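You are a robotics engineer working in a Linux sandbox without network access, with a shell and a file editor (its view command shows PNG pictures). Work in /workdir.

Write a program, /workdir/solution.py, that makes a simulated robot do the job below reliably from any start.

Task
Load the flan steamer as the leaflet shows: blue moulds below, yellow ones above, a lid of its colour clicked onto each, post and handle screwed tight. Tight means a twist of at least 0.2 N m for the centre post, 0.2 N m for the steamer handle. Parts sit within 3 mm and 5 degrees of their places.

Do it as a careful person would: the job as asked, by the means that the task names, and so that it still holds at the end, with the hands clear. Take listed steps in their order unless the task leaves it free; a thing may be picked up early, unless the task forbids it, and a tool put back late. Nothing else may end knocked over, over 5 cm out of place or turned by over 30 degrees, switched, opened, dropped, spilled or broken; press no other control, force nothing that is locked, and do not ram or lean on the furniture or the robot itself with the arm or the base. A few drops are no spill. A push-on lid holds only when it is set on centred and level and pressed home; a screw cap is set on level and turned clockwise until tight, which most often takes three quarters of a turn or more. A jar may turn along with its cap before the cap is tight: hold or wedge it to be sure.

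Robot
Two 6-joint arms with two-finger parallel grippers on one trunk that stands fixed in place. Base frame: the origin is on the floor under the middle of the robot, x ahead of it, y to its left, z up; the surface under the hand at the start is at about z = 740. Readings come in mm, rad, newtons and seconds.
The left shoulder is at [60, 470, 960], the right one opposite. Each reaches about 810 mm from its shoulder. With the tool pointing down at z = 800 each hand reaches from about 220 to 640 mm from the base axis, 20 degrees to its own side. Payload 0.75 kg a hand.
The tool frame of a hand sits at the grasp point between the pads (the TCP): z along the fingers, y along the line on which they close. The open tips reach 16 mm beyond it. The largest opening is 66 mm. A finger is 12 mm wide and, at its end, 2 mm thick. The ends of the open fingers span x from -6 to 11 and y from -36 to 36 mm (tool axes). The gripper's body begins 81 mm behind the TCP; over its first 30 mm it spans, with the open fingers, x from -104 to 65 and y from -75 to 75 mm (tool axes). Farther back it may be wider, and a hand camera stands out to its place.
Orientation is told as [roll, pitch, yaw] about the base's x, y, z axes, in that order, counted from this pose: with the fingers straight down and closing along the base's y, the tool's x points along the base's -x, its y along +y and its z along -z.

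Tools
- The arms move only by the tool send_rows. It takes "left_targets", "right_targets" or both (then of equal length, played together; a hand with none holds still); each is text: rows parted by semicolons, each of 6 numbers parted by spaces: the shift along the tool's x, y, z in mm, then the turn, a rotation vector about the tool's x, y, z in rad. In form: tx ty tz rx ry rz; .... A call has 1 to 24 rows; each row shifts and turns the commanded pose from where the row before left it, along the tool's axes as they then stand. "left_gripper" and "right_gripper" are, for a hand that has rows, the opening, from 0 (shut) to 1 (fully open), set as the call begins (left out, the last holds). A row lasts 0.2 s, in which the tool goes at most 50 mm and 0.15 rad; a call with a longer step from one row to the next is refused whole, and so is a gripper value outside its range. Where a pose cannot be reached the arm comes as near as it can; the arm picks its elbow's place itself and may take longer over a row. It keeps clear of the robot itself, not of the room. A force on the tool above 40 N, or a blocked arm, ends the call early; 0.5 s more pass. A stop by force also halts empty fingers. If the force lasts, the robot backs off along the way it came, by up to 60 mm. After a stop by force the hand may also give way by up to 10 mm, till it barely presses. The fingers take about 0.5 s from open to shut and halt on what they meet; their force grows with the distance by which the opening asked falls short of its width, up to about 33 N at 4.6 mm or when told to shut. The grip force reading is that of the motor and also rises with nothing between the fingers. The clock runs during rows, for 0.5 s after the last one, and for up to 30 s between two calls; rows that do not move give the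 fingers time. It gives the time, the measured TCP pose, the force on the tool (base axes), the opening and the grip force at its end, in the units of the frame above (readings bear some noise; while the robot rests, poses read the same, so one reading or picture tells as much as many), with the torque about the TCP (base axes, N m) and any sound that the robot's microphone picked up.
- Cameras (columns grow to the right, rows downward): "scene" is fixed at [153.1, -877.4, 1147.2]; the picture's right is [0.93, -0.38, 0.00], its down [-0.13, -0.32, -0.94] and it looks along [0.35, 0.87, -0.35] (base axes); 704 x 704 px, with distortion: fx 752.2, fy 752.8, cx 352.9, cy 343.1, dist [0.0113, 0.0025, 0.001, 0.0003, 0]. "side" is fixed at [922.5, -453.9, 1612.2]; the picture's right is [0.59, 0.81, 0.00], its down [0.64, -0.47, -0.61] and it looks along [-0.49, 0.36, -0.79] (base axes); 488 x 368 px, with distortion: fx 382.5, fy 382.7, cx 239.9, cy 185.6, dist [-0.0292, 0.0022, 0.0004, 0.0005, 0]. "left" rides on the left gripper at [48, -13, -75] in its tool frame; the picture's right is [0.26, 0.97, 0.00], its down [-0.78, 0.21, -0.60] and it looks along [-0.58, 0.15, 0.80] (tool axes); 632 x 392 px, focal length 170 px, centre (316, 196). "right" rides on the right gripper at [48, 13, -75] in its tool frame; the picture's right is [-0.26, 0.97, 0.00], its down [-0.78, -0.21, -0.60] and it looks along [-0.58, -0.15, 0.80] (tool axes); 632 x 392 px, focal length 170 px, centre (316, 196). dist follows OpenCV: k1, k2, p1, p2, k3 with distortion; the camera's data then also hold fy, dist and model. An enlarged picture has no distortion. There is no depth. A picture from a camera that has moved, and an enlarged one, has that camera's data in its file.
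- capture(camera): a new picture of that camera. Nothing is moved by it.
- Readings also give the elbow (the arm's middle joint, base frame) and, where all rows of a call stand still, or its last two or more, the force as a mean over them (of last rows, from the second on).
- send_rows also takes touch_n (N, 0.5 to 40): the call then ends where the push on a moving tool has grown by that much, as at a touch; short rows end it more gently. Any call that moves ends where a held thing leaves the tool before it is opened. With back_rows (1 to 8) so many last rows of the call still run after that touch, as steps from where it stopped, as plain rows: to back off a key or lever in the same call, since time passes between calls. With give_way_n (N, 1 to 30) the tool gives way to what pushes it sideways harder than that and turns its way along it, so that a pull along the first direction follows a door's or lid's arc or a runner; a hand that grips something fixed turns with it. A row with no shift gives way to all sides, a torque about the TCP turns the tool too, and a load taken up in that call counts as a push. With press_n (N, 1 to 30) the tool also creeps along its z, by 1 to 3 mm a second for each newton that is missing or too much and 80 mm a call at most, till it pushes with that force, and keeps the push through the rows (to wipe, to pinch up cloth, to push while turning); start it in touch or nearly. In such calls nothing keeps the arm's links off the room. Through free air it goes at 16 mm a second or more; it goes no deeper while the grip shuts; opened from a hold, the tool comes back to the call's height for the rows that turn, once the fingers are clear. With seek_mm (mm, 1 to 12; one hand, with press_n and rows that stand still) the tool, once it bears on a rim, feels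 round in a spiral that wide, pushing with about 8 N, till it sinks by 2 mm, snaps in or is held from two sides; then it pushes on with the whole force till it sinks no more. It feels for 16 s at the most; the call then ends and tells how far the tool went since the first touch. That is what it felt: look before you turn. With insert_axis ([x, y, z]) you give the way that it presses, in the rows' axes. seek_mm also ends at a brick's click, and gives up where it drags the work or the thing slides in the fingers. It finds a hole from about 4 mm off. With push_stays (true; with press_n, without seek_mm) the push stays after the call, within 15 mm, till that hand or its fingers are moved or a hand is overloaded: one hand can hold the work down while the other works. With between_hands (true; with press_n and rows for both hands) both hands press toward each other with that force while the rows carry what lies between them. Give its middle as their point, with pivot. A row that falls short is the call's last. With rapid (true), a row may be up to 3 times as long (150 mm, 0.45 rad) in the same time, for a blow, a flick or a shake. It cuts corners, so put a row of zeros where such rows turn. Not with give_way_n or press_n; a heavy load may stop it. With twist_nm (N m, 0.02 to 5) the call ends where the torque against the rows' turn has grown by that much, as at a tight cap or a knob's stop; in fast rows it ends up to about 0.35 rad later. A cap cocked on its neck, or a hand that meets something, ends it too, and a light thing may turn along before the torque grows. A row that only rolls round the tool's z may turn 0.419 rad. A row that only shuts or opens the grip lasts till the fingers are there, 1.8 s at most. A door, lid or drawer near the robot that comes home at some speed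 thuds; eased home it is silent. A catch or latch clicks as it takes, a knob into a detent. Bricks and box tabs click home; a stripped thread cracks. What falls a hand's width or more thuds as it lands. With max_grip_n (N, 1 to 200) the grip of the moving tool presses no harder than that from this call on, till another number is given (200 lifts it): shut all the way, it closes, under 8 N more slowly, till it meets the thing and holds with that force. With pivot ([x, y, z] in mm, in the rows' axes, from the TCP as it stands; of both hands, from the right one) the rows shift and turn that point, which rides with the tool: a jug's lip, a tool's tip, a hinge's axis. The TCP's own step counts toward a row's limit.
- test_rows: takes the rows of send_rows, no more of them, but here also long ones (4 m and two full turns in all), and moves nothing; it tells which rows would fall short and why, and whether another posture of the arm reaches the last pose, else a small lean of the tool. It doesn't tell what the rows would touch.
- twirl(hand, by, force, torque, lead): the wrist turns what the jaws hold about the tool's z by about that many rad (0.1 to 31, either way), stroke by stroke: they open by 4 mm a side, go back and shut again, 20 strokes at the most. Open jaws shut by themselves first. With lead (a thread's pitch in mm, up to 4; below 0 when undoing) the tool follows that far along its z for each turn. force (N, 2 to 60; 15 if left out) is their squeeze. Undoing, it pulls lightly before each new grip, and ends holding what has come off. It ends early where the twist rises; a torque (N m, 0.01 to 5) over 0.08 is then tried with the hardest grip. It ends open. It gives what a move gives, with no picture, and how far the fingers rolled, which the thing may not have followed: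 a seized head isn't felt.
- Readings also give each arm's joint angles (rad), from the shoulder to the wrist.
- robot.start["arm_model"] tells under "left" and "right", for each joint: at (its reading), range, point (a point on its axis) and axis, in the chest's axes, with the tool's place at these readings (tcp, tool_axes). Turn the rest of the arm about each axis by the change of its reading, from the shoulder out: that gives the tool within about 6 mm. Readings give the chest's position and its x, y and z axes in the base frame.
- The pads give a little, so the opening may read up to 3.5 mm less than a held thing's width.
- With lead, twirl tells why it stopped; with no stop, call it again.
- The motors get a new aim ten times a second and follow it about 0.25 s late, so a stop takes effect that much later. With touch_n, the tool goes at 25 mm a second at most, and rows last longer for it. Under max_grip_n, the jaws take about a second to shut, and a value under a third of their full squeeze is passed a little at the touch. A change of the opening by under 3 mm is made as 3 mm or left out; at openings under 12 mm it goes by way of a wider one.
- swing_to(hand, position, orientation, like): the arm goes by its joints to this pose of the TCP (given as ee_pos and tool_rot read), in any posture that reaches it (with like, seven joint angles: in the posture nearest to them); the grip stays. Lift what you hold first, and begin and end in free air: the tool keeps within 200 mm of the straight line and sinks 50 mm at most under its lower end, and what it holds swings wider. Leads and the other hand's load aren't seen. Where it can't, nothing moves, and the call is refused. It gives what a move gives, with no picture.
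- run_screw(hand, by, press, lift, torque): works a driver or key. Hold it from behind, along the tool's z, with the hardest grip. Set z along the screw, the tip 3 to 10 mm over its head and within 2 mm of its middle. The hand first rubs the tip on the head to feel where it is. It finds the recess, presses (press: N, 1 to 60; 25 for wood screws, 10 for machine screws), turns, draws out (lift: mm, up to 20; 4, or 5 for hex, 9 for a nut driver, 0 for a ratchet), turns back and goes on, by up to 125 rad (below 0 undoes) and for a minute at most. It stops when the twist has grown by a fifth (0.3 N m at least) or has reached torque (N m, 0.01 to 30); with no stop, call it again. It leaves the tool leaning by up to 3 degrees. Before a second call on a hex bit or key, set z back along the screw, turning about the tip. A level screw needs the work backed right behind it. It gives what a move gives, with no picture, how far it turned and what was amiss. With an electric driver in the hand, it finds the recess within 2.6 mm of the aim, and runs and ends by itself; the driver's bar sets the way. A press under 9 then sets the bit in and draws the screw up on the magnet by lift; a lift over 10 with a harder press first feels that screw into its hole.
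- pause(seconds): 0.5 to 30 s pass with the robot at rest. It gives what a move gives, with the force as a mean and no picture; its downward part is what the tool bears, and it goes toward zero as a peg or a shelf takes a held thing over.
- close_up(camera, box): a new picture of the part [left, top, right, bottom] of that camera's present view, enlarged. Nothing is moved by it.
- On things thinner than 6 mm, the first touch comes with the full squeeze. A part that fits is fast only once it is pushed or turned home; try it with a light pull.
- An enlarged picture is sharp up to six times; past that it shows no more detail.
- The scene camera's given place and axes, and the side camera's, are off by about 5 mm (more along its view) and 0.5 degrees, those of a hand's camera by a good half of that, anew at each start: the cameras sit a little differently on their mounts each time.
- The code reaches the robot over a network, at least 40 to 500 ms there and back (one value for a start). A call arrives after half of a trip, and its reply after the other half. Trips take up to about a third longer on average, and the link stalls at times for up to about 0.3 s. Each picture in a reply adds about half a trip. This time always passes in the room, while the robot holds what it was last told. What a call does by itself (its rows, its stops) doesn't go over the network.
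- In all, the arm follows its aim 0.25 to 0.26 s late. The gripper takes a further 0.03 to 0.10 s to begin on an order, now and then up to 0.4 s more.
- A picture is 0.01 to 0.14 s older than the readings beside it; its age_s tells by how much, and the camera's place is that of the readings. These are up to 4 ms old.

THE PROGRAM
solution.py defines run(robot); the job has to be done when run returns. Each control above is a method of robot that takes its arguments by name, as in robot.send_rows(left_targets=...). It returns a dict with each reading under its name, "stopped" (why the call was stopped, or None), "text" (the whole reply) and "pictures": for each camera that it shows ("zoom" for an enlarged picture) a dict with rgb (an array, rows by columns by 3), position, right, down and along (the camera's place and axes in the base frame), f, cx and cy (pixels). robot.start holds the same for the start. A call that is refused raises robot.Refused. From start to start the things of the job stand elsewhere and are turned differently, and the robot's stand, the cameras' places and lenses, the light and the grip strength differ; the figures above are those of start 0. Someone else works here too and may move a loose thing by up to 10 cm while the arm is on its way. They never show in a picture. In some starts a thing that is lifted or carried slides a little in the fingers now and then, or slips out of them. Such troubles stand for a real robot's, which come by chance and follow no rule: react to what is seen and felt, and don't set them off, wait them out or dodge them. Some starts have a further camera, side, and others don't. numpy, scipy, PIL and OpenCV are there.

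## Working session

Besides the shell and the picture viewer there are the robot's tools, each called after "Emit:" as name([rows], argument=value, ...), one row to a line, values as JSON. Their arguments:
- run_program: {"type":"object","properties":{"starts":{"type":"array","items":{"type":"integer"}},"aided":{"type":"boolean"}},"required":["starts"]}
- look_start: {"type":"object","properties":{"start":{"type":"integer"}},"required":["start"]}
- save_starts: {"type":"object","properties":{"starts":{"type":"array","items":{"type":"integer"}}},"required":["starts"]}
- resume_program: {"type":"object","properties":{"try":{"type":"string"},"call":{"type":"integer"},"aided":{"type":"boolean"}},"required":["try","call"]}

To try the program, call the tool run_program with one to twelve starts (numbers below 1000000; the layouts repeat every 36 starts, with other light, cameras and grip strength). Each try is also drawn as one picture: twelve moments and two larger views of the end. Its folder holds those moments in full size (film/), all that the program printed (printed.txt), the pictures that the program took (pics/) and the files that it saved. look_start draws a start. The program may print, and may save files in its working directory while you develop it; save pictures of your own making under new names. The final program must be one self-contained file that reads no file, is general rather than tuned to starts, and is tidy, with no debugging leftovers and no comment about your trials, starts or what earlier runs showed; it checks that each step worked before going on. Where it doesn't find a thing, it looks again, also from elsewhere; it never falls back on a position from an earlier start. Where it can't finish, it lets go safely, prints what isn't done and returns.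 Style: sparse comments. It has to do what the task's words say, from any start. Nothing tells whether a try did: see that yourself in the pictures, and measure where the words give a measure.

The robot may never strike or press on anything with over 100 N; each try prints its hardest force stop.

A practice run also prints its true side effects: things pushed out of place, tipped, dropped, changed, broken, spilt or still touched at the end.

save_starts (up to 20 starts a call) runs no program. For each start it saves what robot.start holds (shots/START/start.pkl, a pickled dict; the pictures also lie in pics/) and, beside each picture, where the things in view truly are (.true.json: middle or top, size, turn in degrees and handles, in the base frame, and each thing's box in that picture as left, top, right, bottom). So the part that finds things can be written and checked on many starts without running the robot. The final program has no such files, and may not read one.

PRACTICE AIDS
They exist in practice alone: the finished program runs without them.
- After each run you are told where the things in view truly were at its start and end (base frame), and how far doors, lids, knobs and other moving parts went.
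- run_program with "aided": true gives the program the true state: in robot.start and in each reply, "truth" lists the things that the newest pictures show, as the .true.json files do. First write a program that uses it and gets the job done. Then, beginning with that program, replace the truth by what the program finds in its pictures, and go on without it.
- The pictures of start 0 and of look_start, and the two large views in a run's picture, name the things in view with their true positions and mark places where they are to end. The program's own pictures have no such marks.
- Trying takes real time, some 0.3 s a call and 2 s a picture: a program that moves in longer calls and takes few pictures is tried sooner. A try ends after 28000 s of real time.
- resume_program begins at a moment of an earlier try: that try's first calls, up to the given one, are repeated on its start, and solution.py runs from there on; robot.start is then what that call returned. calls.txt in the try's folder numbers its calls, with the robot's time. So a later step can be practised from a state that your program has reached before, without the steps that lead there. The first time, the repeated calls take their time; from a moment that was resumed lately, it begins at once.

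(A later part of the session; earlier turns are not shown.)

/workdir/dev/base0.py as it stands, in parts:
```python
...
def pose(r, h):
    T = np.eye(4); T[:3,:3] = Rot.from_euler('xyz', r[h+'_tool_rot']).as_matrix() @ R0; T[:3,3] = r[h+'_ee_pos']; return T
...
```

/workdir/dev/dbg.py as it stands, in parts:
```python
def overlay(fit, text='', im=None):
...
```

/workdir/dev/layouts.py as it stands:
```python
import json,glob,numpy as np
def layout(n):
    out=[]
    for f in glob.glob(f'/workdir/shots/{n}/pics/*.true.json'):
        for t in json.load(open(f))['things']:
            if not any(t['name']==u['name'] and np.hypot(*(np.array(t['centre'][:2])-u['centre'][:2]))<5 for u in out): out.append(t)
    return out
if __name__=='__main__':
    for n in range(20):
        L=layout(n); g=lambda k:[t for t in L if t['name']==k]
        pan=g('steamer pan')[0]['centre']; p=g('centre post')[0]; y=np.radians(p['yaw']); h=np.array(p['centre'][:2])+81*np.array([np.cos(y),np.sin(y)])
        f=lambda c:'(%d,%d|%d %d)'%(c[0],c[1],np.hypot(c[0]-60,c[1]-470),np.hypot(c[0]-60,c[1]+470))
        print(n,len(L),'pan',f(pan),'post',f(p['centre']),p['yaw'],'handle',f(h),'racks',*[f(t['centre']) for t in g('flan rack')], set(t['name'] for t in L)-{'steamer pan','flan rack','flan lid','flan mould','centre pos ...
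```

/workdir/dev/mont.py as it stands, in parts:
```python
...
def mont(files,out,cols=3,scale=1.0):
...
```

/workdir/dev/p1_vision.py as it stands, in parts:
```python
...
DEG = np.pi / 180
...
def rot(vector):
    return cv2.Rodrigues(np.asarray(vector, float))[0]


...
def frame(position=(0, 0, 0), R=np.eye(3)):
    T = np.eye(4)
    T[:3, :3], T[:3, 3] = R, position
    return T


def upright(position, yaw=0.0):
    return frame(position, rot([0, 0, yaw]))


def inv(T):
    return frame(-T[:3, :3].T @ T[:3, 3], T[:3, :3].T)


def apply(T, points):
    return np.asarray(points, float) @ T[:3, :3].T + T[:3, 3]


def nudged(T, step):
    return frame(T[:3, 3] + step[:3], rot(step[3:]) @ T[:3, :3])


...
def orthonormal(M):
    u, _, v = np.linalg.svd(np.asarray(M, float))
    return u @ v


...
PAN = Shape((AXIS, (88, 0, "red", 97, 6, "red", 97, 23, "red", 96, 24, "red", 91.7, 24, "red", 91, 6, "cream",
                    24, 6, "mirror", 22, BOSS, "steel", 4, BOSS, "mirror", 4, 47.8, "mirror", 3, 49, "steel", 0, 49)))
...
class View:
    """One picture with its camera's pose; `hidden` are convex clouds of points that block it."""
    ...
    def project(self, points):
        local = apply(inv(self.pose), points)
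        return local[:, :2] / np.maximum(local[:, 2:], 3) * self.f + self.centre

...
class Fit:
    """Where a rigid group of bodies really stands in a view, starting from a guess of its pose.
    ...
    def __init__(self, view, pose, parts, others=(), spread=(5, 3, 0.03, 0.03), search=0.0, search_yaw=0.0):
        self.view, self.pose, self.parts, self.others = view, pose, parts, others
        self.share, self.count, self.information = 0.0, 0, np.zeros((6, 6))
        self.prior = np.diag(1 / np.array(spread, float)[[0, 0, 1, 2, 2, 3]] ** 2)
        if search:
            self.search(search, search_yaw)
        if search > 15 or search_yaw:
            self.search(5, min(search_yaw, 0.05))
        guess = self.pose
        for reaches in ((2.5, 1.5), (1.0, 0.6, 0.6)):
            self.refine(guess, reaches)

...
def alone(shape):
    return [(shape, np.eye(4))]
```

```bash
cd /workdir/dev; cat old_p3.py; cat xlib.py; cat x7.py; cat x3.py; cat dbg.py; cat mont.py
```

```text
# ---------------------------------------------------------------- the things on the table

class Kind:
    """A sort of part: where the fingers pinch it, how wide it is there, and how far they open for it."""

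    def __init__(self, name, shape, pinch=0.0, depth=0.0, width=0.0, gape=0.0):
        self.name, self.shape, self.pinch, self.width, self.gape = name, shape, pinch, width, gape
        self.pad = TIP - [1, 0, depth]


PAN_KIND = Kind("pan", PAN)
RACK_KIND = Kind("rack", RACK, 14, 8, 22, 38)
MOULD_KINDS = {c: Kind(c + " mould", MOULDS[c], 42, 11, 56, 66) for c in MOULDS}
LID_KINDS = {c: Kind(c + " lid", LIDS[c], 21.5, 7.5, 17, 38) for c in LIDS}
POST_KIND = Kind("post", POST, 60, 9, 30, 48)
HANDLE_KIND = Kind("handle", HANDLE, 63, 9, 35, 54)


class Thing:
    def __init__(self, kind, pose):
        self.kind, self.shape, self.pose = kind, kind.shape, pose
        self.floor = pose[2, 3]
        self.place = None
        self.held = None

    @property
    def at(self):
        return self.pose[:3, 3]

    def level(self):
        return upright([*self.at[:2], self.floor], yaw_of(self.pose))

    def cloud(self, margin=0.0, pose=None):
        """Points round the thing's outline."""
        circles = self.shape.circles[np.hypot(*self.shape.circles[:, :2].T) == 0]
        ring = np.array([polar(1, a) for a in np.arange(12) * 30 * DEG])
        points = np.concatenate([ring * (r + margin) + [0, 0, z] for _, _, r, z in circles])
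        return apply(self.pose if pose is None else pose, points)


def clearance(points, things):
    """Least distance from the points to the things, taken as solid below their circles."""
    least = np.inf
    for thing in things:
        circles = thing.shape.circles[thing.shape.circles[:, 2] > 3.95]
        centres = apply(thing.pose, circles[:, [0, 1, 3]])
        aside = np.linalg.norm(points[:, None, :2] - centres[:, :2], axis=2) - circles[:, 2]
        least = min(least, np.maximum(aside, points[:, None, 2] - centres[:, 2]).min())
    return least


def hand_at(kind, pose, azimuth, tilt):
    R = pose[:3, :3] @ tool_axes(azimuth - yaw_of(pose), tilt)
    return frame(apply(pose, kind.pinch * UP) - R @ kind.pad, R)


# ---------------------------------------------------------------- the job

class Job:
    def __init__(self, robot):
        self.robot = robot
        self.left, self.right = self.arms = Arm(robot, "left"), Arm(robot, "right")
        self.things, self.pan, self.stack = [], None, []

    def around(self, point, *but, within=260):
        return [t for t in self.things if t not in but and apart(t.at, point) < within]

    def fit(self, view, thing, guess=None, **options):
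        guess = thing.level() if guess is None else guess
        others = [(t.shape, t.pose) for t in self.around(guess[:3, 3], thing, within=170)]
        return Fit(view, guess, alone(thing.shape), others, **options)

    def sight(self, arm, thing, search=6.0, lean=0.015):
        """Looks where a thing stands; tells whether it is there."""
        view = arm.view(thing.cloud(search + 4, thing.level()))
        fit = self.fit(view, thing, spread=(6, 4, lean, 0.05), search=search)
        show("sight " + thing.kind.name, fit)  #D
        if fit.good():
            thing.pose = arm.calibrate(fit, thing.floor) @ fit.pose
        return fit.good()

    def travel(self, arm, goal, width=None, **options):
        """Goes to the goal over everything that is in the way."""
        start, load = arm.hand, arm.load
        cloud = hand_cloud(arm.width if width is None else max(width, arm.width))
        if load:
            cloud = np.r_[cloud, load.cloud(0, load.held)]
        things = [t for t in self.things if t is not load]
        n = int(apart(start[:3, 3], goal[:3, 3]) / 20) + 3
        poses = [blend(start, goal, k / n) for k in range(n + 1)]
        height = min(start[2, 3], goal[2, 3])
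        for pose in poses:
            while True:
                points = apply(raised(pose, max(height - pose[2, 3], 0)), cloud)
                if points[:, 2].min() > TABLE + 12 and clearance(points, self.around(pose[:3, 3], load, within=350)) > 14:
                    break
                height += 5
        over = [raised(pose, max(height - pose[2, 3], 0)) for pose in (start, goal)]
        stops = [pose for pose, end in zip(over, (start, goal)) if pose[2, 3] > end[2, 3] + 1]
        return arm.move(*stops, goal, width=width, **options)

    def pick(self, arm, thing, azimuth, tilt):
        kind = thing.kind
        goal = lambda: hand_at(kind, thing.pose, azimuth, tilt)
        clear = thing.shape.height - kind.pinch + 12
        self.travel(arm, raised(goal(), clear + 45), kind.gape)
        if not self.sight(arm, thing, 30):
            return False
        for height in (clear + 8, 0):
            arm.move(raised(goal(), height), pace=20)
            self.sight(arm, thing)
            log("pick off", difference(arm.hand, raised(goal(), height)) * [1, 1, 1, 57, 57, 57])  #D
        arm.grip(0, 2)
        log("gripped", arm.width, arm.reply[arm.name + "_gripper_force"])  #D
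        thing.held, arm.load = inv(arm.hand) @ thing.pose, thing
        arm.move(raised(arm.hand, 25), pace=15)
        self.in_hand(arm, arm.view(thing.cloud(6, arm.hand @ thing.held)))
        return True

    def in_hand(self, arm, view, search=4.0):
        thing = arm.load
        fit = Fit(view, arm.hand @ thing.held, alone(thing.shape), spread=(2, 2, 0.04, 0.04), search=search)
        show("held " + thing.kind.name, fit)  #D
        log("   slid", difference(inv(arm.hand) @ fit.pose, thing.held) * [1, 1, 1, 57, 57, 57], "w", arm.width)  #D
        if fit.good():
            thing.held = inv(arm.hand) @ fit.pose
        thing.pose = arm.hand @ thing.held
        return fit.good()

    def sight_steamer(self, arm, view, search=4.0, but=None):
        parts = [t for t in self.stack if t is not but]
        others = [(t.shape, t.pose) for t in self.around(self.pan.at, *parts)]
        fit = Fit(view, self.pan.level(), [(t.shape, t.place) for t in parts], others, (5, 4, 0.015, 0.03), search)
        show("steamer", fit)  #D
        if fit.good(0.45):
            pose = arm.calibrate(fit, TABLE) @ fit.pose
            view.pose = arm.hand @ arm.mount
            for t in self.stack:
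                t.pose = pose @ t.place
        return fit.good(0.45)
def truth_things(job, colours):
    kinds={'steamer pan':PAN_KIND,'flan rack':RACK_KIND,'centre post':POST_KIND}
    for t in job.robot.start['truth']:
        c=t['centre']; col='blue' if any(apart(c,b)<10 for b in colours) else 'yellow'
        k=kinds.get(t['name']) or (MOULD_KINDS if 'mould' in t['name'] else LID_KINDS)[col]
        job.things.append(Thing(k,upright((c[0],c[1],t['foot_top_z'][0]),(t['yaw']+90)*DEG)))
    job.things.append(Thing(HANDLE_KIND,upright((614.6,14,754))))
    job.pan=[t for t in job.things if t.kind is PAN_KIND][0]; job.pan.place=np.eye(4); job.stack=[job.pan]
def near(job,p): return min(job.things,key=lambda t:apart(t.at,p))
def setdown(job,arm,thing,place,azimuth,tilt,heights,blind=False,press=3):
    foot=thing.held[:3,3]
    hand0=hand_at(thing.kind,job.pan.level()@place,azimuth,tilt)
    if thing.kind is not RACK_KIND: place=upright(place[:3,3],yaw_of(hand0@thing.held)-yaw_of(job.pan.pose))
    goal=lambda h: raised(job.pan.pose@place,h)@inv(thing.held)
    for i,h in enumerate(heights):
        if i==0: job.travel(arm,goal(h),pace=30,focus=foot)
        else: arm.move(goal(h),pace=12,focus=foot)
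        thing.pose=arm.hand@thing.held
        view=arm.view(np.r_[job.pan.cloud(5),thing.cloud(3)])
        job.in_hand(arm,view)
        if not blind: job.sight_steamer(arm,view,15 if i==0 else 3)
        thing.pose=arm.hand@thing.held
        log('OFF',h,difference(thing.pose,job.pan.pose@place)*[1,1,1,57,57,57])
    if arm.width<5: raise Trouble('dropped')
    r=arm.move(goal(-press),pace=8,focus=foot,free=False)
    thing.pose=arm.hand@thing.held
    view=arm.view(np.r_[job.pan.cloud(5),thing.cloud(3)]); job.in_hand(arm,view)
    if not blind: job.sight_steamer(arm,view,3)
    log('DOWN',difference(thing.pose,job.pan.pose@place)*[1,1,1,57,57,57],arm.reply['text'].split('\n')[-1] if 0 else '')
    snap(job.robot,'down',thing.at+[0,0,20],200)
    return place
def letgo(job,arm,thing,place):
    arm.grip(thing.kind.gape,2); arm.load=None
    arm.move(raised(arm.hand,45),pace=15)
    view=arm.view(np.r_[job.pan.cloud(5),thing.cloud(3)]); job.sight_steamer(arm,view,4)
    fit=job.fit(view,thing,job.pan.pose@place,spread=(3,3,0.03,0.03),search=4); show('placed',fit)
    thing.place=inv(job.pan.pose)@fit.pose; thing.pose=fit.pose; job.stack.append(thing)
    log('PLACED',difference(thing.place,place)*[1,1,1,57,57,57])
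    r=snap(job.robot,'placed',thing.at+[0,0,20],200)
    log([(t['name'],t['centre'],t['yaw'],t['tilt'],t['foot_top_z']) for t in r.get('truth',[]) if apart(t['centre'],job.pan.at)<100])
def tr(job,name,c,size=200):
    r=snap(job.robot,name,c,size)
    log([(t['name'][-4:],t['centre'],t['yaw'],t['tilt'],t['foot_top_z'][0]) for t in r.get('truth',[]) if apart(t['centre'],job.pan.at)<20])
def roll(L,angle,pace=0.41,rest=0,**o):
    n=int(np.ceil(abs(angle)/pace)); L.aim=L.aim.copy(); L.aim[5]-=angle
    r=L.send([np.r_[0,0,0,0,0,angle/n]]*n+[np.zeros(6)]*rest,**o)
    log('roll',angle,'t',r['time'],'q6 %.3f lag %.3f'%(L.q[5],L.q[5]-L.aim[5]),r['left_ft_torque'],r['left_wrist_force'],'z',L.hand[:3,3],'w',L.width,r['stopped'])
    return r
def run(robot):
    job=restore(robot); robot=job.robot; L=job.left; post=job.stack[-1]; L.sync()
    L.move(raised(L.hand,-3))
    for k in range(6):
        roll(L,L.q[5]-2.8,width=42); L.grip(0,2)
        r=roll(L,5.6,twist_nm=0.15); tr(job,'stroke',post.at+[0,0,30])
        if r['stopped']: break
        L.grip(42,1)
    L.grip(42,1); L.sync(); roll(L,L.q[5]-1.0,width=42); L.grip(0,2)
    for k in range(16):
        r=roll(L,0.04,rest=1)
        if k%4==3 or abs(r['left_ft_torque'][2])>0.6: tr(job,'step',post.at+[0,0,30])
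        if abs(r['left_ft_torque'][2])>0.6: break
    L.grip(42,2); tr(job,'open',post.at+[0,0,30])

def run(robot):
    robot=Counted(robot)
    job=Job(robot); L=job.left; truth_things(job,[(306,184),(312,-145),(359,421),(316,-363),(578,483),(587,-368)])
    for a in job.arms: a.find_mount(robot.start['pictures'][a.name]); a.sync()
    job.right.move(frame((330,-560,1000),tool_axes(0,0)))
    az=L.bearing(job.pan.at); tilt=10*DEG
    for h,t,s in ((200,0,50),(130,30,20),(60,10,10)):
        L.move(frame(job.pan.at+[0,0,h],tool_axes(az,t*DEG))); job.sight(L,job.pan,s,0.08 if h==200 else 0.02); log('offsets',L.offsets*1e3)
    rack=near(job,(510,324)); job.pick(L,rack,az+yaw_of(rack.pose),tilt); log('offsets',L.offsets*1e3)
    place=setdown(job,L,rack,frame([0,0,BOSS]),az,tilt,(50,38,35),True)
    letgo(job,L,rack,place); mark(job,'rack')
    m=near(job,(306,184)); job.pick(L,m,L.bearing(m.at),tilt)
    place=setdown(job,L,m,rack.place@frame(RINGS[1]),az,tilt,(35,14,10),press=1)
    letgo(job,L,m,place); mark(job,'mould')
    lid=near(job,(578,483)); job.pick(L,lid,L.bearing(lid.at),tilt)
    place=setdown(job,L,lid,m.place@frame([0,0,MOULD_HEIGHT]),az,tilt,(25,8,4),press=0); mark(job,'lid down')
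    for f in (2,4,7,10,15,20,25,30):
        r=L.push(-f*UP,apply(lid.held,20*UP),2)
        log('press',f,(L.hand@lid.held)[:3,3]-m.at,r['left_wrist_force'],r['left_ft_torque'],r['stopped'])
    log(r['text'][:900])
    snap(robot,'pressed',lid.at,120)
    L.push(0*UP); L.move(raised(L.hand,6),free=False)
    snap(robot,'lifted',lid.at,120)
    L.move(raised(L.hand,-6),free=False)
    letgo(job,L,lid,place); mark(job,'lid')
    post=near(job,(626,94)); job.pick(L,post,L.bearing(post.at),32*DEG)
    place=setdown(job,L,post,frame([0,0,BOSS+HUB]),az,32*DEG,(35,18,14),press=-2); mark(job,'post down')
    letgo(job,L,post,place); mark(job,'post')
def overlay(fit, text='', im=None):
    v=fit.view
    if im is None:
        im=np.clip(v.rgb*1.15,0,255).astype(np.uint8)
        im[(v.free==0)&(np.indices(v.free.shape).sum(0)%6==0)]=(90,0,90)
    P,N,C=fit.edges()
    if len(P):
        uv=v.project(P); off=v.match(uv,N,C,3); sc=v.scale(P.mean(0))
        for (x,y),o,c in zip(uv,off,C):
            col=(255,0,0) if np.isnan(o) or abs(o)>max(1,0.3*sc) else (0,255,0) if c.any() else (0,255,255)
            cv2.rectangle(im,(int(x),int(y)),(int(x)+1,int(y)+1),col,-1)
    if text is not None:
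        cv2.putText(im,'%s sh %.2f n %d d %.2f'%(text,fit.share,fit.count,fit.doubt()),(4,im.shape[0]-6),0,0.45,(255,255,0))
    return im
import sys
from PIL import Image, ImageDraw
def mont(files,out,cols=3,scale=1.0):
    ims=[Image.open(f).convert('RGB') if isinstance(f,str) else Image.fromarray(f) for f in files]
    ims=[i.resize((int(i.width*scale),int(i.height*scale))) for i in ims]
    w=max(i.width for i in ims); h=max(i.height for i in ims)
    rows=(len(ims)+cols-1)//cols
    W=Image.new('RGB',(w*cols,h*rows))
    for k,(i,f) in enumerate(zip(ims,files)):
        if isinstance(f,str): ImageDraw.Draw(i).text((3,3),f.split('/')[-1],fill=(0,255,0))
        W.paste(i,((k%cols)*w,(k//cols)*h))
    W.save(out)
if __name__=='__main__':
    mont(sys.argv[4:],sys.argv[1],int(sys.argv[2]),float(sys.argv[3]))
```

```bash
cd /workdir/runs/018_start1; python ../../dev/mont.py /tmp/m.png 3 0.8 v001.jpg v003.jpg v005.jpg v006.jpg v007.jpg v009.jpg v047.jpg v048.jpg v016.jpg; ls pics | head -30; head -30 calls.txt | cut -c1-120; grep -v "  move" ../018_start9/log.txt | cut -c1-130 | grep -v -- "found.* -0\.\| 0\.0[0-9] |" | head -70
```

```text
000_left.json
000_left.png
000_right.json
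000_right.png
000_scene.json
000_scene.png
000_side.json
000_side.png
006_left.json
006_left.png
007_zoom.json
007_zoom.png
008_zoom.json
008_zoom.png
010_left.json
010_left.png
011_zoom.json
011_zoom.png
012_zoom.json
012_zoom.png
016_right.json
016_right.png
017_zoom.json
017_zoom.png
020_right.json
020_right.png
021_zoom.json
021_zoom.png
022_zoom.json
022_zoom.png
1 0.9 s swing_to
2 1.8 s swing_to
3 4.8 s send_rows
4 6.8 s send_rows
5 7.0 s capture
6 7.2 s close_up
7 7.4 s close_up
8 9.8 s send_rows
9 9.9 s capture
10 10.2 s close_up
11 10.4 s close_up
12 12.6 s send_rows
13 15.6 s send_rows
14 15.7 s capture
15 15.9 s close_up
16 17.9 s send_rows
17 18.1 s capture
18 18.4 s close_up
19 18.6 s close_up
20 20.8 s send_rows
21 20.9 s capture
22 23.3 s send_rows
23 23.4 s capture
24 25.9 s send_rows
25 26.1 s capture
26 26.3 s close_up
27 26.6 s close_up
28 28.5 s close_up
29 30.6 s close_up
30 32.7 s close_up
mount left [ 3.5 -1.  -3.9  0.1 -0.3 -0.1] 1.0
mount right [-1.2  1.6  2.2 -0.1  0.1 -0.1] 0.99
  v001 pan | [507.2  29.9 732.8] lean 1.7 yaw -0.0 sh 0.52 n 332
  v002 pan | [500.   35.1 737.6] lean 0.5 yaw -0.0 sh 0.52 n 331
  v003 found rack 0.22 | [585.2 282.8 741.2] lean 0.7 yaw -34.2 sh 0.22 n 323
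  v006 found rack 0.23 | [ 556.7 -210.3  739.3] lean 0.4 yaw 3.1 sh 0.23 n 153
  v008 found yellow lid 0.17 | [645.6 478.8 744. ] lean 0.0 yaw 1.5 sh 0.29 n 84
  v010 found yellow mould 0.66 | [347.6 -45.9 735.4] lean 3.1 yaw 7.0 sh 0.71 n 184
  v012 found blue lid 0.57 | [532.6 496.9 745.1] lean 2.8 yaw 1.1 sh 0.62 n 69
  v013 found blue mould 0.55 | [ 705.4 -345.3  738.2] lean 0.7 yaw -6.0 sh 0.67 n 182
  v018 found blue mould 0.59 | [347.1  76.8 734.7] lean 1.3 yaw 3.7 sh 0.65 n 167
  v021 found handle 0.10 | [276.8 151.1 753.7] lean 0.3 yaw 0.0 sh 0.17 n 40
  v022 found handle 0.72 | [659.5   8.  756.7] lean 0.9 yaw 0.7 sh 0.77 n 106
  v023 post by stand 0.45 | [670.6  86.7 754.4] lean 0.1 yaw 0.0 sh 0.35 n 125
  v024 found rack 0.83 | [552.3 274.9 743.8] lean 1.0 yaw -39.6 sh 0.83 n 304
  v027 found yellow lid 0.84 | [612.1 457.  744.8] lean 0.7 yaw 1.2 sh 0.88 n 131
  v028 found yellow lid 0.86 | [411.8 516.3 744.5] lean 0.7 yaw 0.1 sh 0.89 n 101
  v033 pan | [467.3  29.3 738.6] lean 1.3 yaw 0.0 sh 0.58 n 299
  v034 pan | [475.4  24.2 736.8] lean 2.2 yaw -0.0 sh 0.87 n 300
shift [ 9.  14.5 -0.1]
  v035 found rack 0.99 | [ 549.4 -224.6  740.8] lean 1.5 yaw 2.4 sh 1.00 n 311
  v036 found yellow lid 0.92 | [ 550.8 -447.9  738. ] lean 0.7 yaw 0.1 sh 0.96 n 73
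  v037 found yellow mould 0.99 | [ 398.  -224.6  741.3] lean 0.6 yaw 0.0 sh 1.00 n 154
  v038 found blue lid 0.94 | [ 696.1 -457.   738. ] lean 0.6 yaw 1.9 sh 0.98 n 81
  v047 found blue lid 0.92 | [ 404.6 -407.7  739.9] lean 0.7 yaw 0.0 sh 0.94 n 78
  v052 found blue mould 0.74 | [ 714.7 -320.1  738.4] lean 0.6 yaw 1.0 sh 0.90 n 235
  v078 found blue lid 0.56 | [ 676.3 -482.5  737.4] lean 1.2 yaw 0.3 sh 0.96 n 56
  v085 found blue mould 0.42 | [ 697.9 -344.7  736.7] lean 1.3 yaw -5.5 sh 0.62 n 163
THING pan [497.7  35.3 738.5] yaw -5.0 steamer pan [ 7.7  5.3 -1. ] -5.0
THING yellow mould [370.  205.1 742.9] yaw -0.0 flan mould [15.1  4.9  3.4] 
THING yellow mould [338.8 -50.4 739.2] yaw 7.2 flan mould [ 3.1  3.3 -0.3] 
THING blue lid [527.  492.8 740.8] yaw 1.2 flan lid [11.5 -1.3  1.2] 
THING blue mould [345.5  76.3 735.3] yaw 3.7 flan mould [-1.8 -7.  -4.2] 
THING handle [659.5   8.  756.7] yaw 0.7
THING post [668.   88.6 754. ] yaw 0.0 centre post [  2.  -11.4   0.5] 
THING stand [659.5   8.  740. ] yaw 84.0
THING rack [550.7 274.3 743.1] yaw -39.8 flan rack [-5.4 -4.8  3.1] -1.8
THING yellow lid [611.6 456.4 744. ] yaw 1.2 flan lid [-2.3 -6.7  4.5] 
THING yellow lid [412.3 515.6 743.4] yaw 0.2 flan lid [-0.7 -3.5  3.9] 
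THING rack [ 552.5 -224.9  741. ] yaw 2.2 flan rack [8.7 5.1 1. ] 0.2
THING yellow lid [ 551.9 -448.7  738.8] yaw -0.0 flan lid [11.   1.4 -0.8] 
THING yellow mould [ 398.6 -224.3  740.9] yaw 0.0 flan mould [11.7  3.8  1.4] 
THING blue lid [ 405.5 -407.3  739.8] yaw 0.2 flan lid [11.6  6.8  0.3] 
THING blue mould [ 715.7 -319.3  738.8] yaw 1.1 flan mould [11.9  6.7 -0.7] 
THING blue lid [ 676.6 -481.8  737.2] yaw 0.5 flan lid [ -8.6 -22.7  -2.3] 
THING blue mould [357.4 390.5 738.1] yaw -0.2 flan mould [ 0.2 -4.5 -1.4] 
MARK survey call 122 t 116.4 {'swing_to': (2, 2), 'send_rows': (14, 36), 'capture': (11, 17), 'close_up': (95, 138)}
```

View /tmp/m.png

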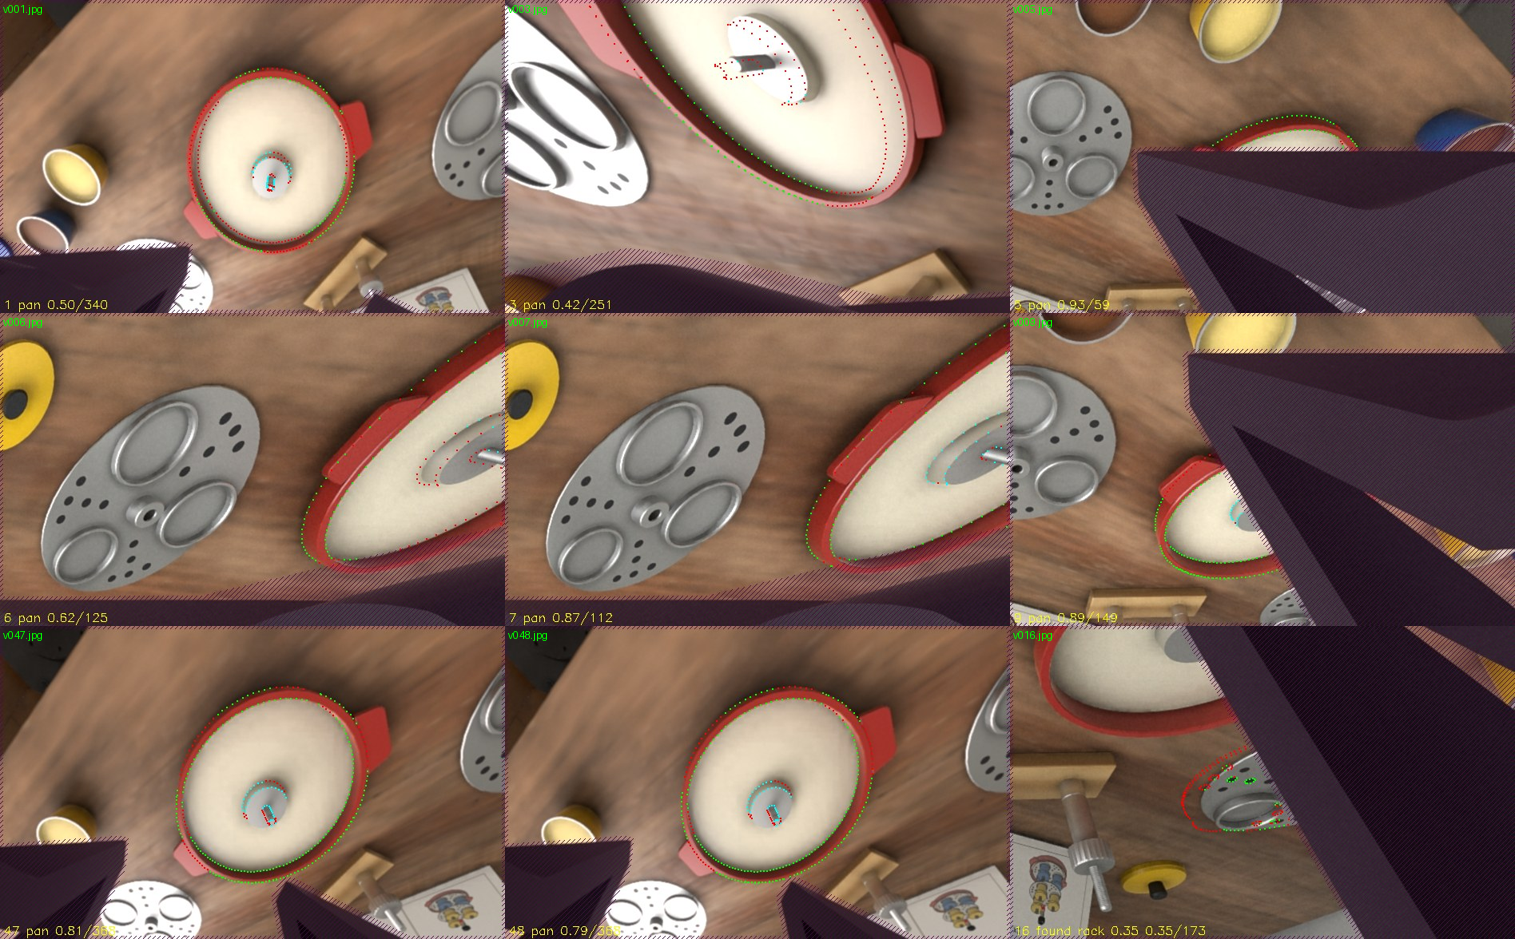

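```bash
cd /workdir/runs/018_start1/pics; python ../../../dev/mont.py /tmp/m.png 2 1.0 006_left.png 010_left.png 016_right.png 020_right.png; cat 006_left.json; cat ../../../dev/t3.py; python ../../../dev/layouts.py | cut -c1-250 | head -24
```

```text
{"position": [323.3, 237.8, 1134.4], "right": [0.4617, 0.8855, -0.0522], "down": [0.6116, -0.2751, 0.7418], "along": [0.6425, -0.3744, -0.6686], "f": 170.2, "cx": 316.0, "cy": 196.0, "age_s": 0.035}exec(open('p1_vision.py').read()); exec(open('p2_arm.py').read()); exec(open('dbg.py').read())
import pickle,time,sys
from mont import mont
from layouts import layout
log=record=lambda *a,**k:None
class R: pass
ims=[]
for n,name in [(0,'left'),(1,'right'),(5,'left'),(9,'left'),(12,'right'),(14,'left'),(18,'left'),(7,'right'),(3,'left')]:
    r=R(); r.start=pickle.load(open(f'../shots/{n}/start.pkl','rb')); a=Arm(r,name); p=r.start['pictures'][name]; a.find_mount(p)
    v=View(p,a.hand@a.mount,[apply(a.hand,c) for c in blinds(a.width)]); im=(v.rgb*0.6).astype(np.uint8); t=time.time()
    for hue,rad,h,col in (('pine',30,754,(255,128,0)),('grey',(0,80),745,(255,255,255)),('red',(86,100),760,(255,0,0)),('blue',(0,30),760,(0,80,255)),('yellow',(0,30),760,(255,255,0)),('dark',(0,18),817,(0,255,0))):
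        im[v.tinted(hue)&(v.free>0)]=np.array(col)*0.7
    for hue,rad,h,col in (('grey',(0,80),745,(255,255,255)),('red',(86,100),760,(255,0,0)),('blue',(0,30),760,(0,80,255)),('yellow',(0,30),760,(255,255,0)),('dark',(0,18),817,(0,255,0))):
        b=v.blobs(hue,rad,h,[])
        for k,(x,y) in enumerate(v.project(b)[:8] if len(b) else []): cv2.putText(im,str(k),(int(x)-4,int(y)+4),0,0.5,(0,0,0),3); cv2.putText(im,str(k),(int(x)-4,int(y)+4),0,0.5,col,1)
    ims.append(im)
print(time.time()-t); mont(ims,'/tmp/m.png',3,0.9)
0 16 pan (440,80|544 668) post (626,94|679 799) -98.0 handle (614,13|718 736) racks (510,324|473 912) (512,-170|783 542) 
1 16 pan (440,180|478 752) post (606,244|590 898) -60.0 handle (646,173|657 870) racks (522,440|462 1020) (503,-54|686 607) 
2 16 pan (440,80|544 668) post (594,104|647 783) -81.0 handle (606,23|705 736) racks (533,325|494 925) (540,-144|779 580) 
3 16 pan (440,130|509 710) post (634,149|657 844) -90.0 handle (634,68|700 786) racks (506,356|460 938) (568,-124|781 614) 
4 16 pan (440,180|478 752) post (605,208|604 869) -96.0 handle (596,127|636 802) racks (489,399|434 969) (478,-68|681 579) 
5 16 pan (440,80|544 668) post (597,97|653 780) -93.0 handle (592,16|699 721) racks (566,322|527 939) (553,-180|815 571) 
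6 16 pan (440,80|544 668) post (583,97|642 771) -92.0 handle (580,16|690 711) racks (495,319|460 900) (578,-163|817 602) 
7 16 pan (440,80|544 668) post (591,135|627 804) -93.0 handle (586,54|671 743) racks (544,306|511 914) (507,-202|807 521) 
8 16 pan (440,80|544 668) post (585,106|638 779) -88.0 handle (587,25|690 723) racks (558,359|510 967) (478,-170|764 514) 
9 16 pan (490,30|615 659) post (666,100|710 831) -95.0 handle (658,19|749 773) racks (556,279|531 898) (544,-230|851 540) 
10 16 pan (440,180|478 752) post (600,219|595 875) -76.0 handle (619,140|649 828) racks (483,426|425 990) (531,-68|715 619) 
11 16 pan (440,80|544 668) post (602,78|668 770) -92.0 handle (599,-2|717 713) racks (552,390|498 990) (513,-186|797 534) 
12 16 pan (440,80|544 668) post (614,114|658 804) -86.0 handle (619,33|709 752) racks (581,307|545 935) (647,-141|847 672) 
13 16 pan (440,80|544 668) post (642,139|669 842) -98.0 handle (630,58|703 778) racks (495,319|460 900) (588,-193|847 596) 
14 16 pan (440,80|544 668) post (606,166|624 838) -88.0 handle (608,85|670 780) racks (521,318|485 912) (505,-160|771 542) 
15 16 pan (440,80|544 668) post (607,91|665 783) -103.0 handle (588,12|699 715) racks (489,362|442 936) (501,-157|766 540) 
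16 16 pan (440,80|544 668) post (595,98|651 780) -76.0 handle (614,19|714 739) racks (518,318|482 911) (580,-135|797 618) 
17 16 pan (440,80|544 668) post (584,135|621 800) -90.0 handle (584,54|669 741) racks (512,317|477 907) (551,-159|797 581) 
18 16 pan (440,80|544 668) post (591,139|625 807) -94.0 handle (585,58|667 744) racks (467,293|443 864) (486,-168|767 522) 
19 16 pan (440,130|509 710) post (591,167|611 829) -75.0 handle (611,88|670 785) racks (520,373|470 960) (569,-113|773 621) 
```

View /tmp/m.png

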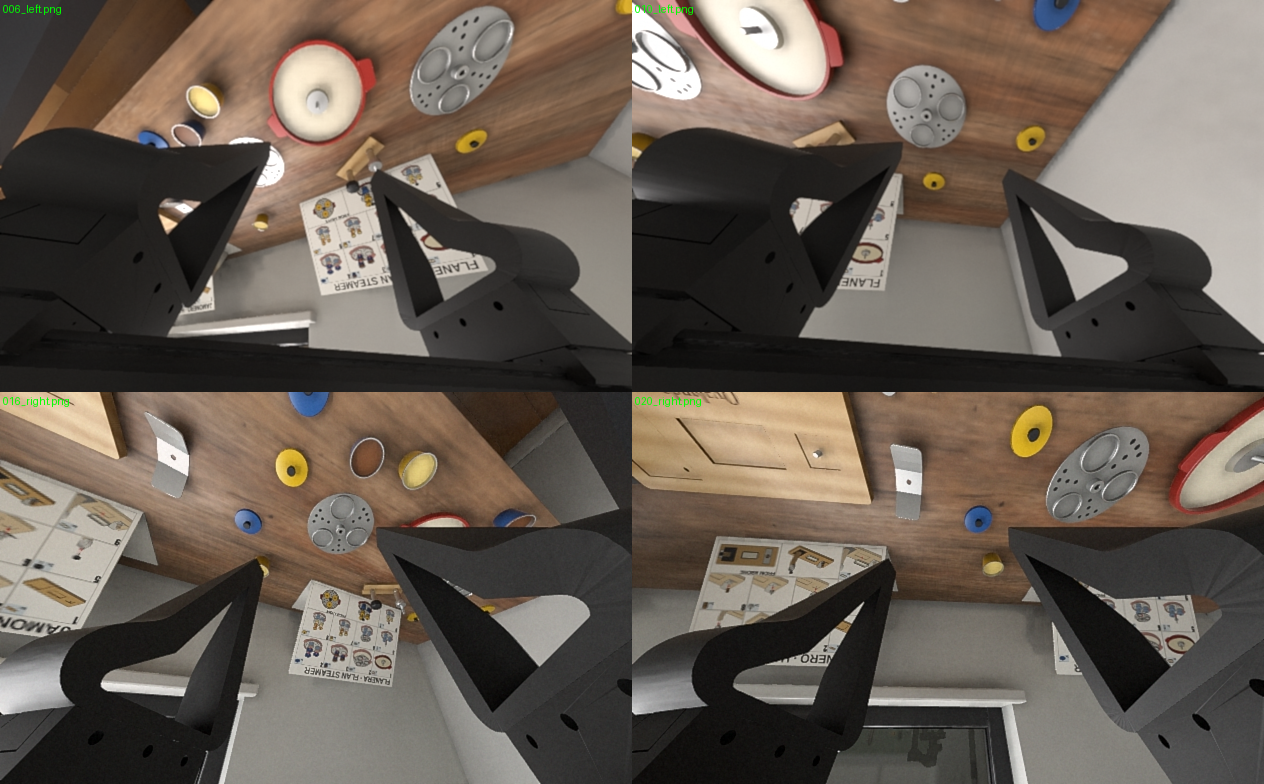

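```bash
cd /workdir/dev; python - <<'E'
from PIL import Image
im=Image.open('/workdir/start0/pics/000_scene.png'); print(im.size)
s=Image.open('/workdir/start0/pics/000_left.png'); print(s.size)
s.resize((1264,784),Image.LANCZOS).save('/tmp/m.png')
E
cat > t5.py <<'E'
exec(open('p1_vision.py').read()); exec(open('p2_arm.py').read()); exec(open('dbg.py').read())
import json,time
from PIL import Image
def load(f,w=66):
    j=json.load(open(f+'.json')); j['rgb']=np.array(Image.open(f+'.png').convert('RGB'))
    return View(j,frame(j['position'],orthonormal(np.transpose([j['right'],j['down'],j['along']]))))
if __name__=='__main__':
  rng=np.random.default_rng(0)
  for f,p in (('../runs/018_start1/pics/007_zoom',(434,158)),('../runs/018_start9/pics/007_zoom',(507,30))):
    v=load(f); base=v.pose.copy(); out=[]
    for k in range(8):
        t=time.time()
        v.pose=nudged(base,np.r_[rng.normal(0,4,3),rng.normal(0,0.03,3)]) if k else base
        c=apply(v.pose@inv(base),[*p,740]); e=v.pose[:3,3]; c=e+(c-e)*(740-e[2])/(c[2]-e[2])+[*rng.normal(0,5,2),0]
        fit=Fit(v,upright(c),alone(PAN),(),(15,20,0.08,0.001),32)
        s=[fit.share]
        for i in range(2):
            fit=Fit(v,fit.pose,alone(PAN),(),(15,20,0.08,0.001),16); s.append(fit.share)
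        P=base@inv(v.pose)@fit.pose
        print(np.round(s,2),P[:3,3].round(1),(P[:2,2]/DEG).round(1),round(time.time()-t,2))
E
python t5.py; sed -i 's/        for reaches in ((2.5, 1.5), (1.0, 0.6, 0.6)):/        for reaches in ((7, 5, 4), (2.5, 1.5), (1.0, 0.6, 0.6))[search <= 15:]:/' p1_vision.py; echo; python t5.py
```

```text
(704, 704)
(632, 392)
[0.76 0.76 0.76] [433.3 159.6 737.3] [0.8 3.6] 0.15
[0.45 0.46 0.45] [434.4 161.4 745.5] [-3.   0.8] 0.14
[0.76 0.75 0.75] [433.3 159.6 737.2] [0.8 3.5] 0.14
[0.74 0.75 0.75] [433.3 159.6 737.3] [0.8 3.6] 0.14
[0.76 0.76 0.77] [433.3 159.7 737.3] [0.9 3.6] 0.14
[0.43 0.45 0.46] [434.4 161.4 745.6] [-3.1  0.9] 0.14
[0.41 0.42 0.45] [434.4 161.3 745.3] [-3.1  0.8] 0.14
[0.74 0.75 0.75] [433.3 159.6 737.3] [0.8 3.6] 0.14
[0.54 0.52 0.52] [504.5  34.  739.2] [-1.4 -1.3] 0.15
[0.38 0.51 0.52] [505.2  34.5 738.8] [-2.1 -2. ] 0.14
[0.68 0.68 0.68] [504.9  34.8 743.9] [-3.5 -0.8] 0.15
[0.68 0.67 0.68] [504.9  34.7 743.9] [-3.5 -0.8] 0.14
[0.45 0.51 0.54] [504.7  34.6 739.5] [-1.8 -1.9] 0.14
[0.68 0.68 0.68] [504.9  34.8 744. ] [-3.5 -0.8] 0.14
[0.53 0.53 0.54] [504.6  34.8 739.8] [-1.8 -2. ] 0.14
[0.51 0.53 0.54] [504.5  34.6 739.7] [-1.6 -1.8] 0.14

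[0.76 0.76 0.76] [433.3 159.6 737.3] [0.8 3.6] 0.14
[0.76 0.75 0.76] [433.3 159.6 737.2] [0.8 3.6] 0.14
[0.75 0.76 0.76] [433.3 159.6 737.3] [0.8 3.6] 0.15
[0.75 0.74 0.75] [433.3 159.6 737.3] [0.8 3.6] 0.14
[0.76 0.76 0.77] [433.3 159.7 737.3] [0.8 3.7] 0.14
[0.76 0.76 0.76] [433.2 159.7 737.4] [0.9 3.7] 0.14
[0.74 0.74 0.75] [433.3 159.6 737.3] [0.8 3.6] 0.15
[0.74 0.74 0.75] [433.2 159.6 737.3] [0.8 3.6] 0.15
[0.53 0.52 0.52] [504.6  35.5 740.5] [-2.1 -2.5] 0.17
[0.54 0.54 0.53] [507.1  34.9 739.1] [-4.6 -2.9] 0.17
[0.68 0.68 0.68] [504.9  34.8 744. ] [-3.5 -0.8] 0.18
[0.68 0.68 0.68] [504.9  34.8 743.9] [-3.5 -0.8] 0.17
[0.54 0.53 0.52] [504.7  35.6 740.6] [-2.2 -2.6] 0.16
[0.68 0.68 0.68] [504.9  34.8 744. ] [-3.5 -0.8] 0.17
[0.54 0.54 0.54] [504.3  35.8 741.3] [-1.9 -2.7] 0.16
[0.54 0.53 0.54] [504.4  35.8 741.2] [-2.  -2.7] 0.16
```

View /tmp/m.png

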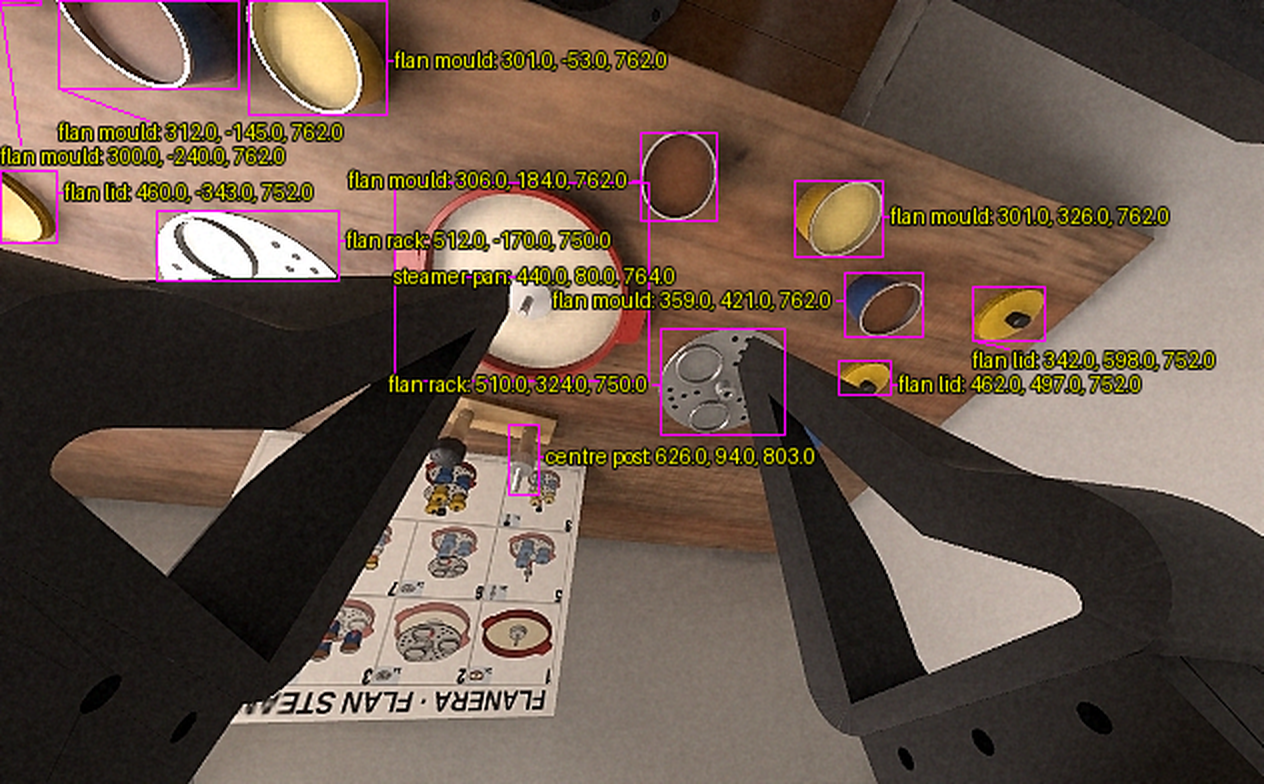

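```bash
cd /workdir/dev; cat > /tmp/t.py <<'E'
exec(open('t5.py').read().split("if __name__")[0])
from mont import mont
ims=[]
for f,p,l in (('../runs/018_start1/pics/007_zoom',(433.3,159.6,737.3),(0.8,3.6)),('../runs/018_start9/pics/007_zoom',(504.9,34.8,744),(-3.5,-0.8))):
    v=load(f); fit=Fit(v,frame(p,rot([-l[1]*DEG,l[0]*DEG,0])),alone(PAN),(),(15,20,0.08,0.001))
    c=v.project(np.array([p]))[0].astype(int); im=overlay(fit); 
    s=np.s_[max(c[1]-135,0):c[1]+135,c[0]-135:c[0]+135]
    ims+= [cv2.resize(im[s],None,fx=2.7,fy=2.7,interpolation=cv2.INTER_CUBIC)]
mont(ims,'/tmp/m.png',2,1)
E
python /tmp/t.py; ls /workdir/runs /workdir/runs/002*/pics | head -60
```

```text
/workdir/runs:
002_start0
003_start0
004_start0
005_start0
006_start0
007_start0
008_start0
009_start0
010_start0
011_start0
012_start0
012_start1
013_start0
014_start0
015_start0
016_start0
017_start0
018_start1
018_start9

/workdir/runs/002_start0/pics:
000_left.json
000_left.png
000_right.json
000_right.png
000_scene.json
000_scene.png
000_side.json
000_side.png
001_zoom.json
001_zoom.png
002_zoom.json
002_zoom.png
003_zoom.json
003_zoom.png
004_zoom.json
004_zoom.png
005_zoom.json
005_zoom.png
006_zoom.json
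006_zoom.png
007_zoom.json
007_zoom.png
008_zoom.json
008_zoom.pngTraceback (most recent call last):
  File "/tmp/t.py", line 2, in <module>
    from mont import mont
ModuleNotFoundError: No module named 'mont'
```

View /tmp/m.png

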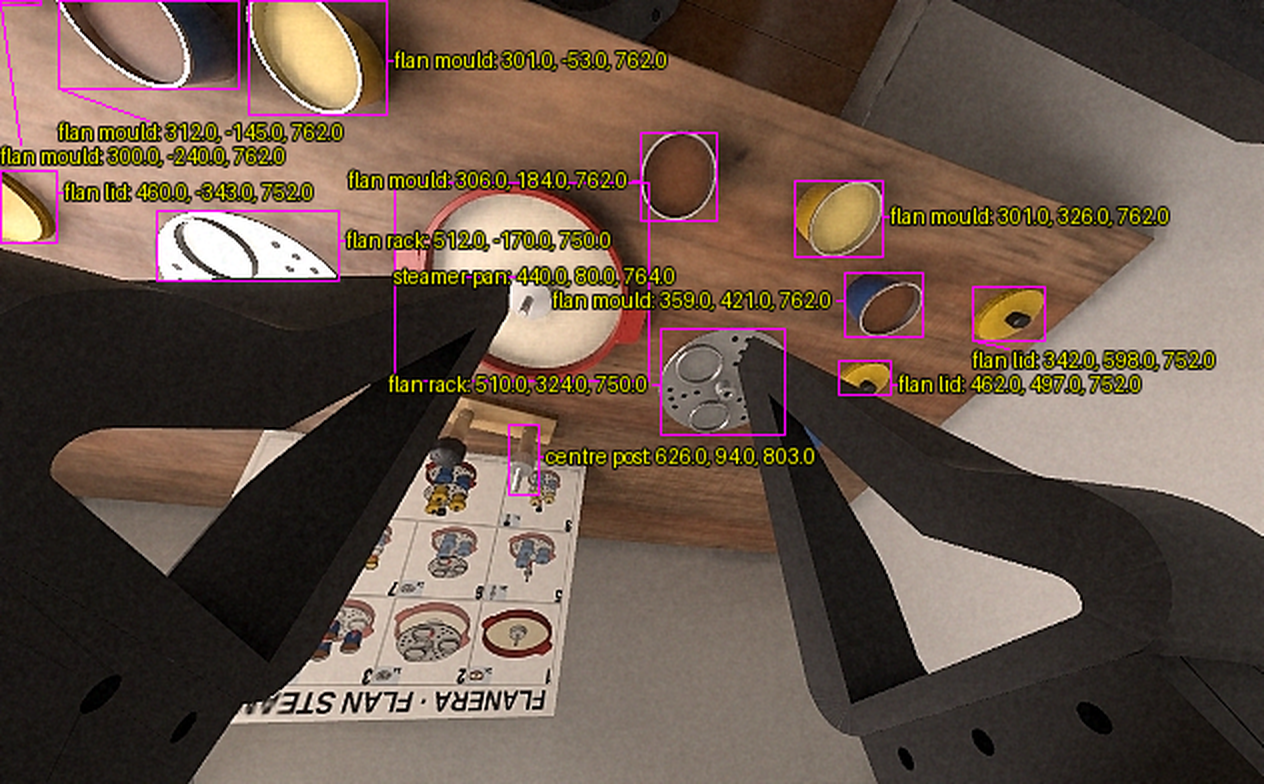

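```bash
cd /workdir/dev; PYTHONPATH=. python /tmp/t.py
```

```text
Traceback (most recent call last):
  File "/tmp/t.py", line 1, in <module>
    exec(open('t5.py').read().split("if __name__")[0])
    ~~~~^^^^^^^^^^^^^^^^^^^^^^^^^^^^^^^^^^^^^^^^^^^^^^
  File "<string>", line 1, in <module>
  File "<string>", line 2, in <module>
ModuleNotFoundError: No module named 'cv2'
```

View /tmp/m.png

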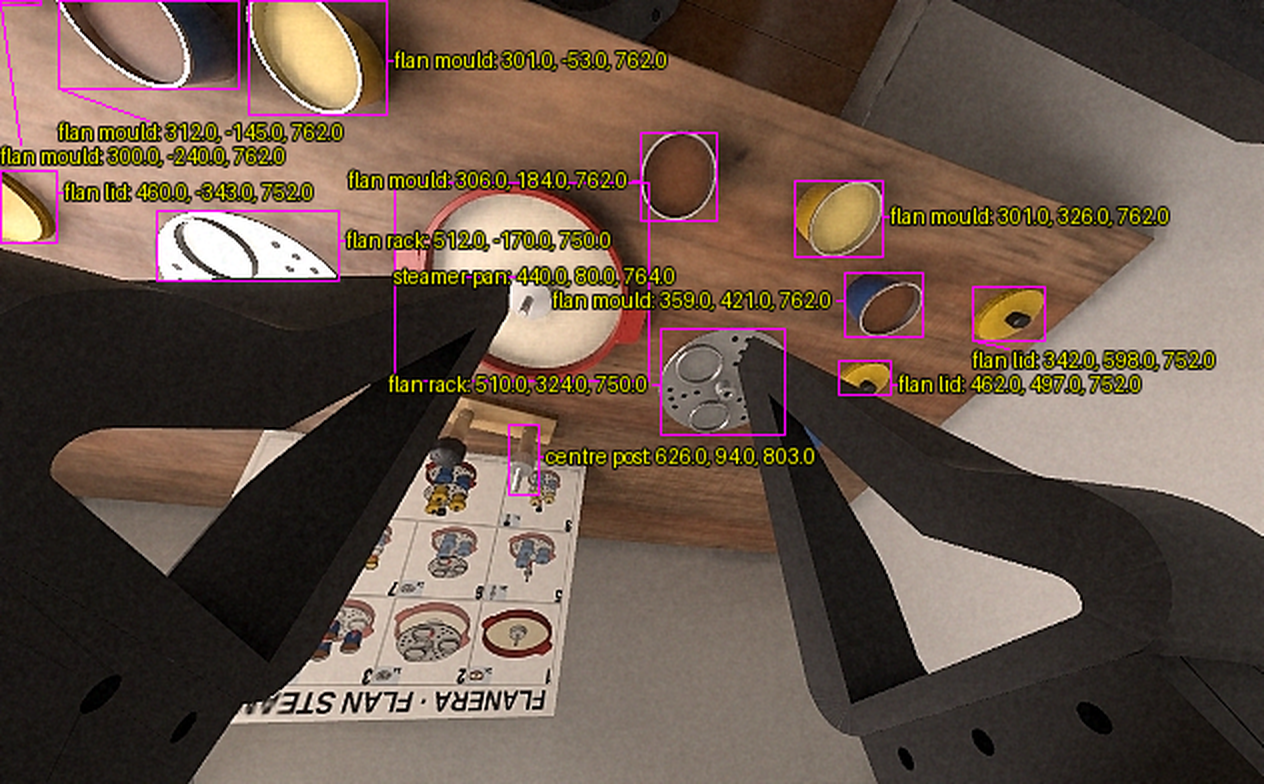

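```bash
cd /workdir/dev; cp /tmp/t.py t6.py; python t6.py && python mont.py /tmp/m2.png 4 0.35 ../runs/002_start0/pics/00[1-8]_zoom.png && echo ok
```

```text
ok
```

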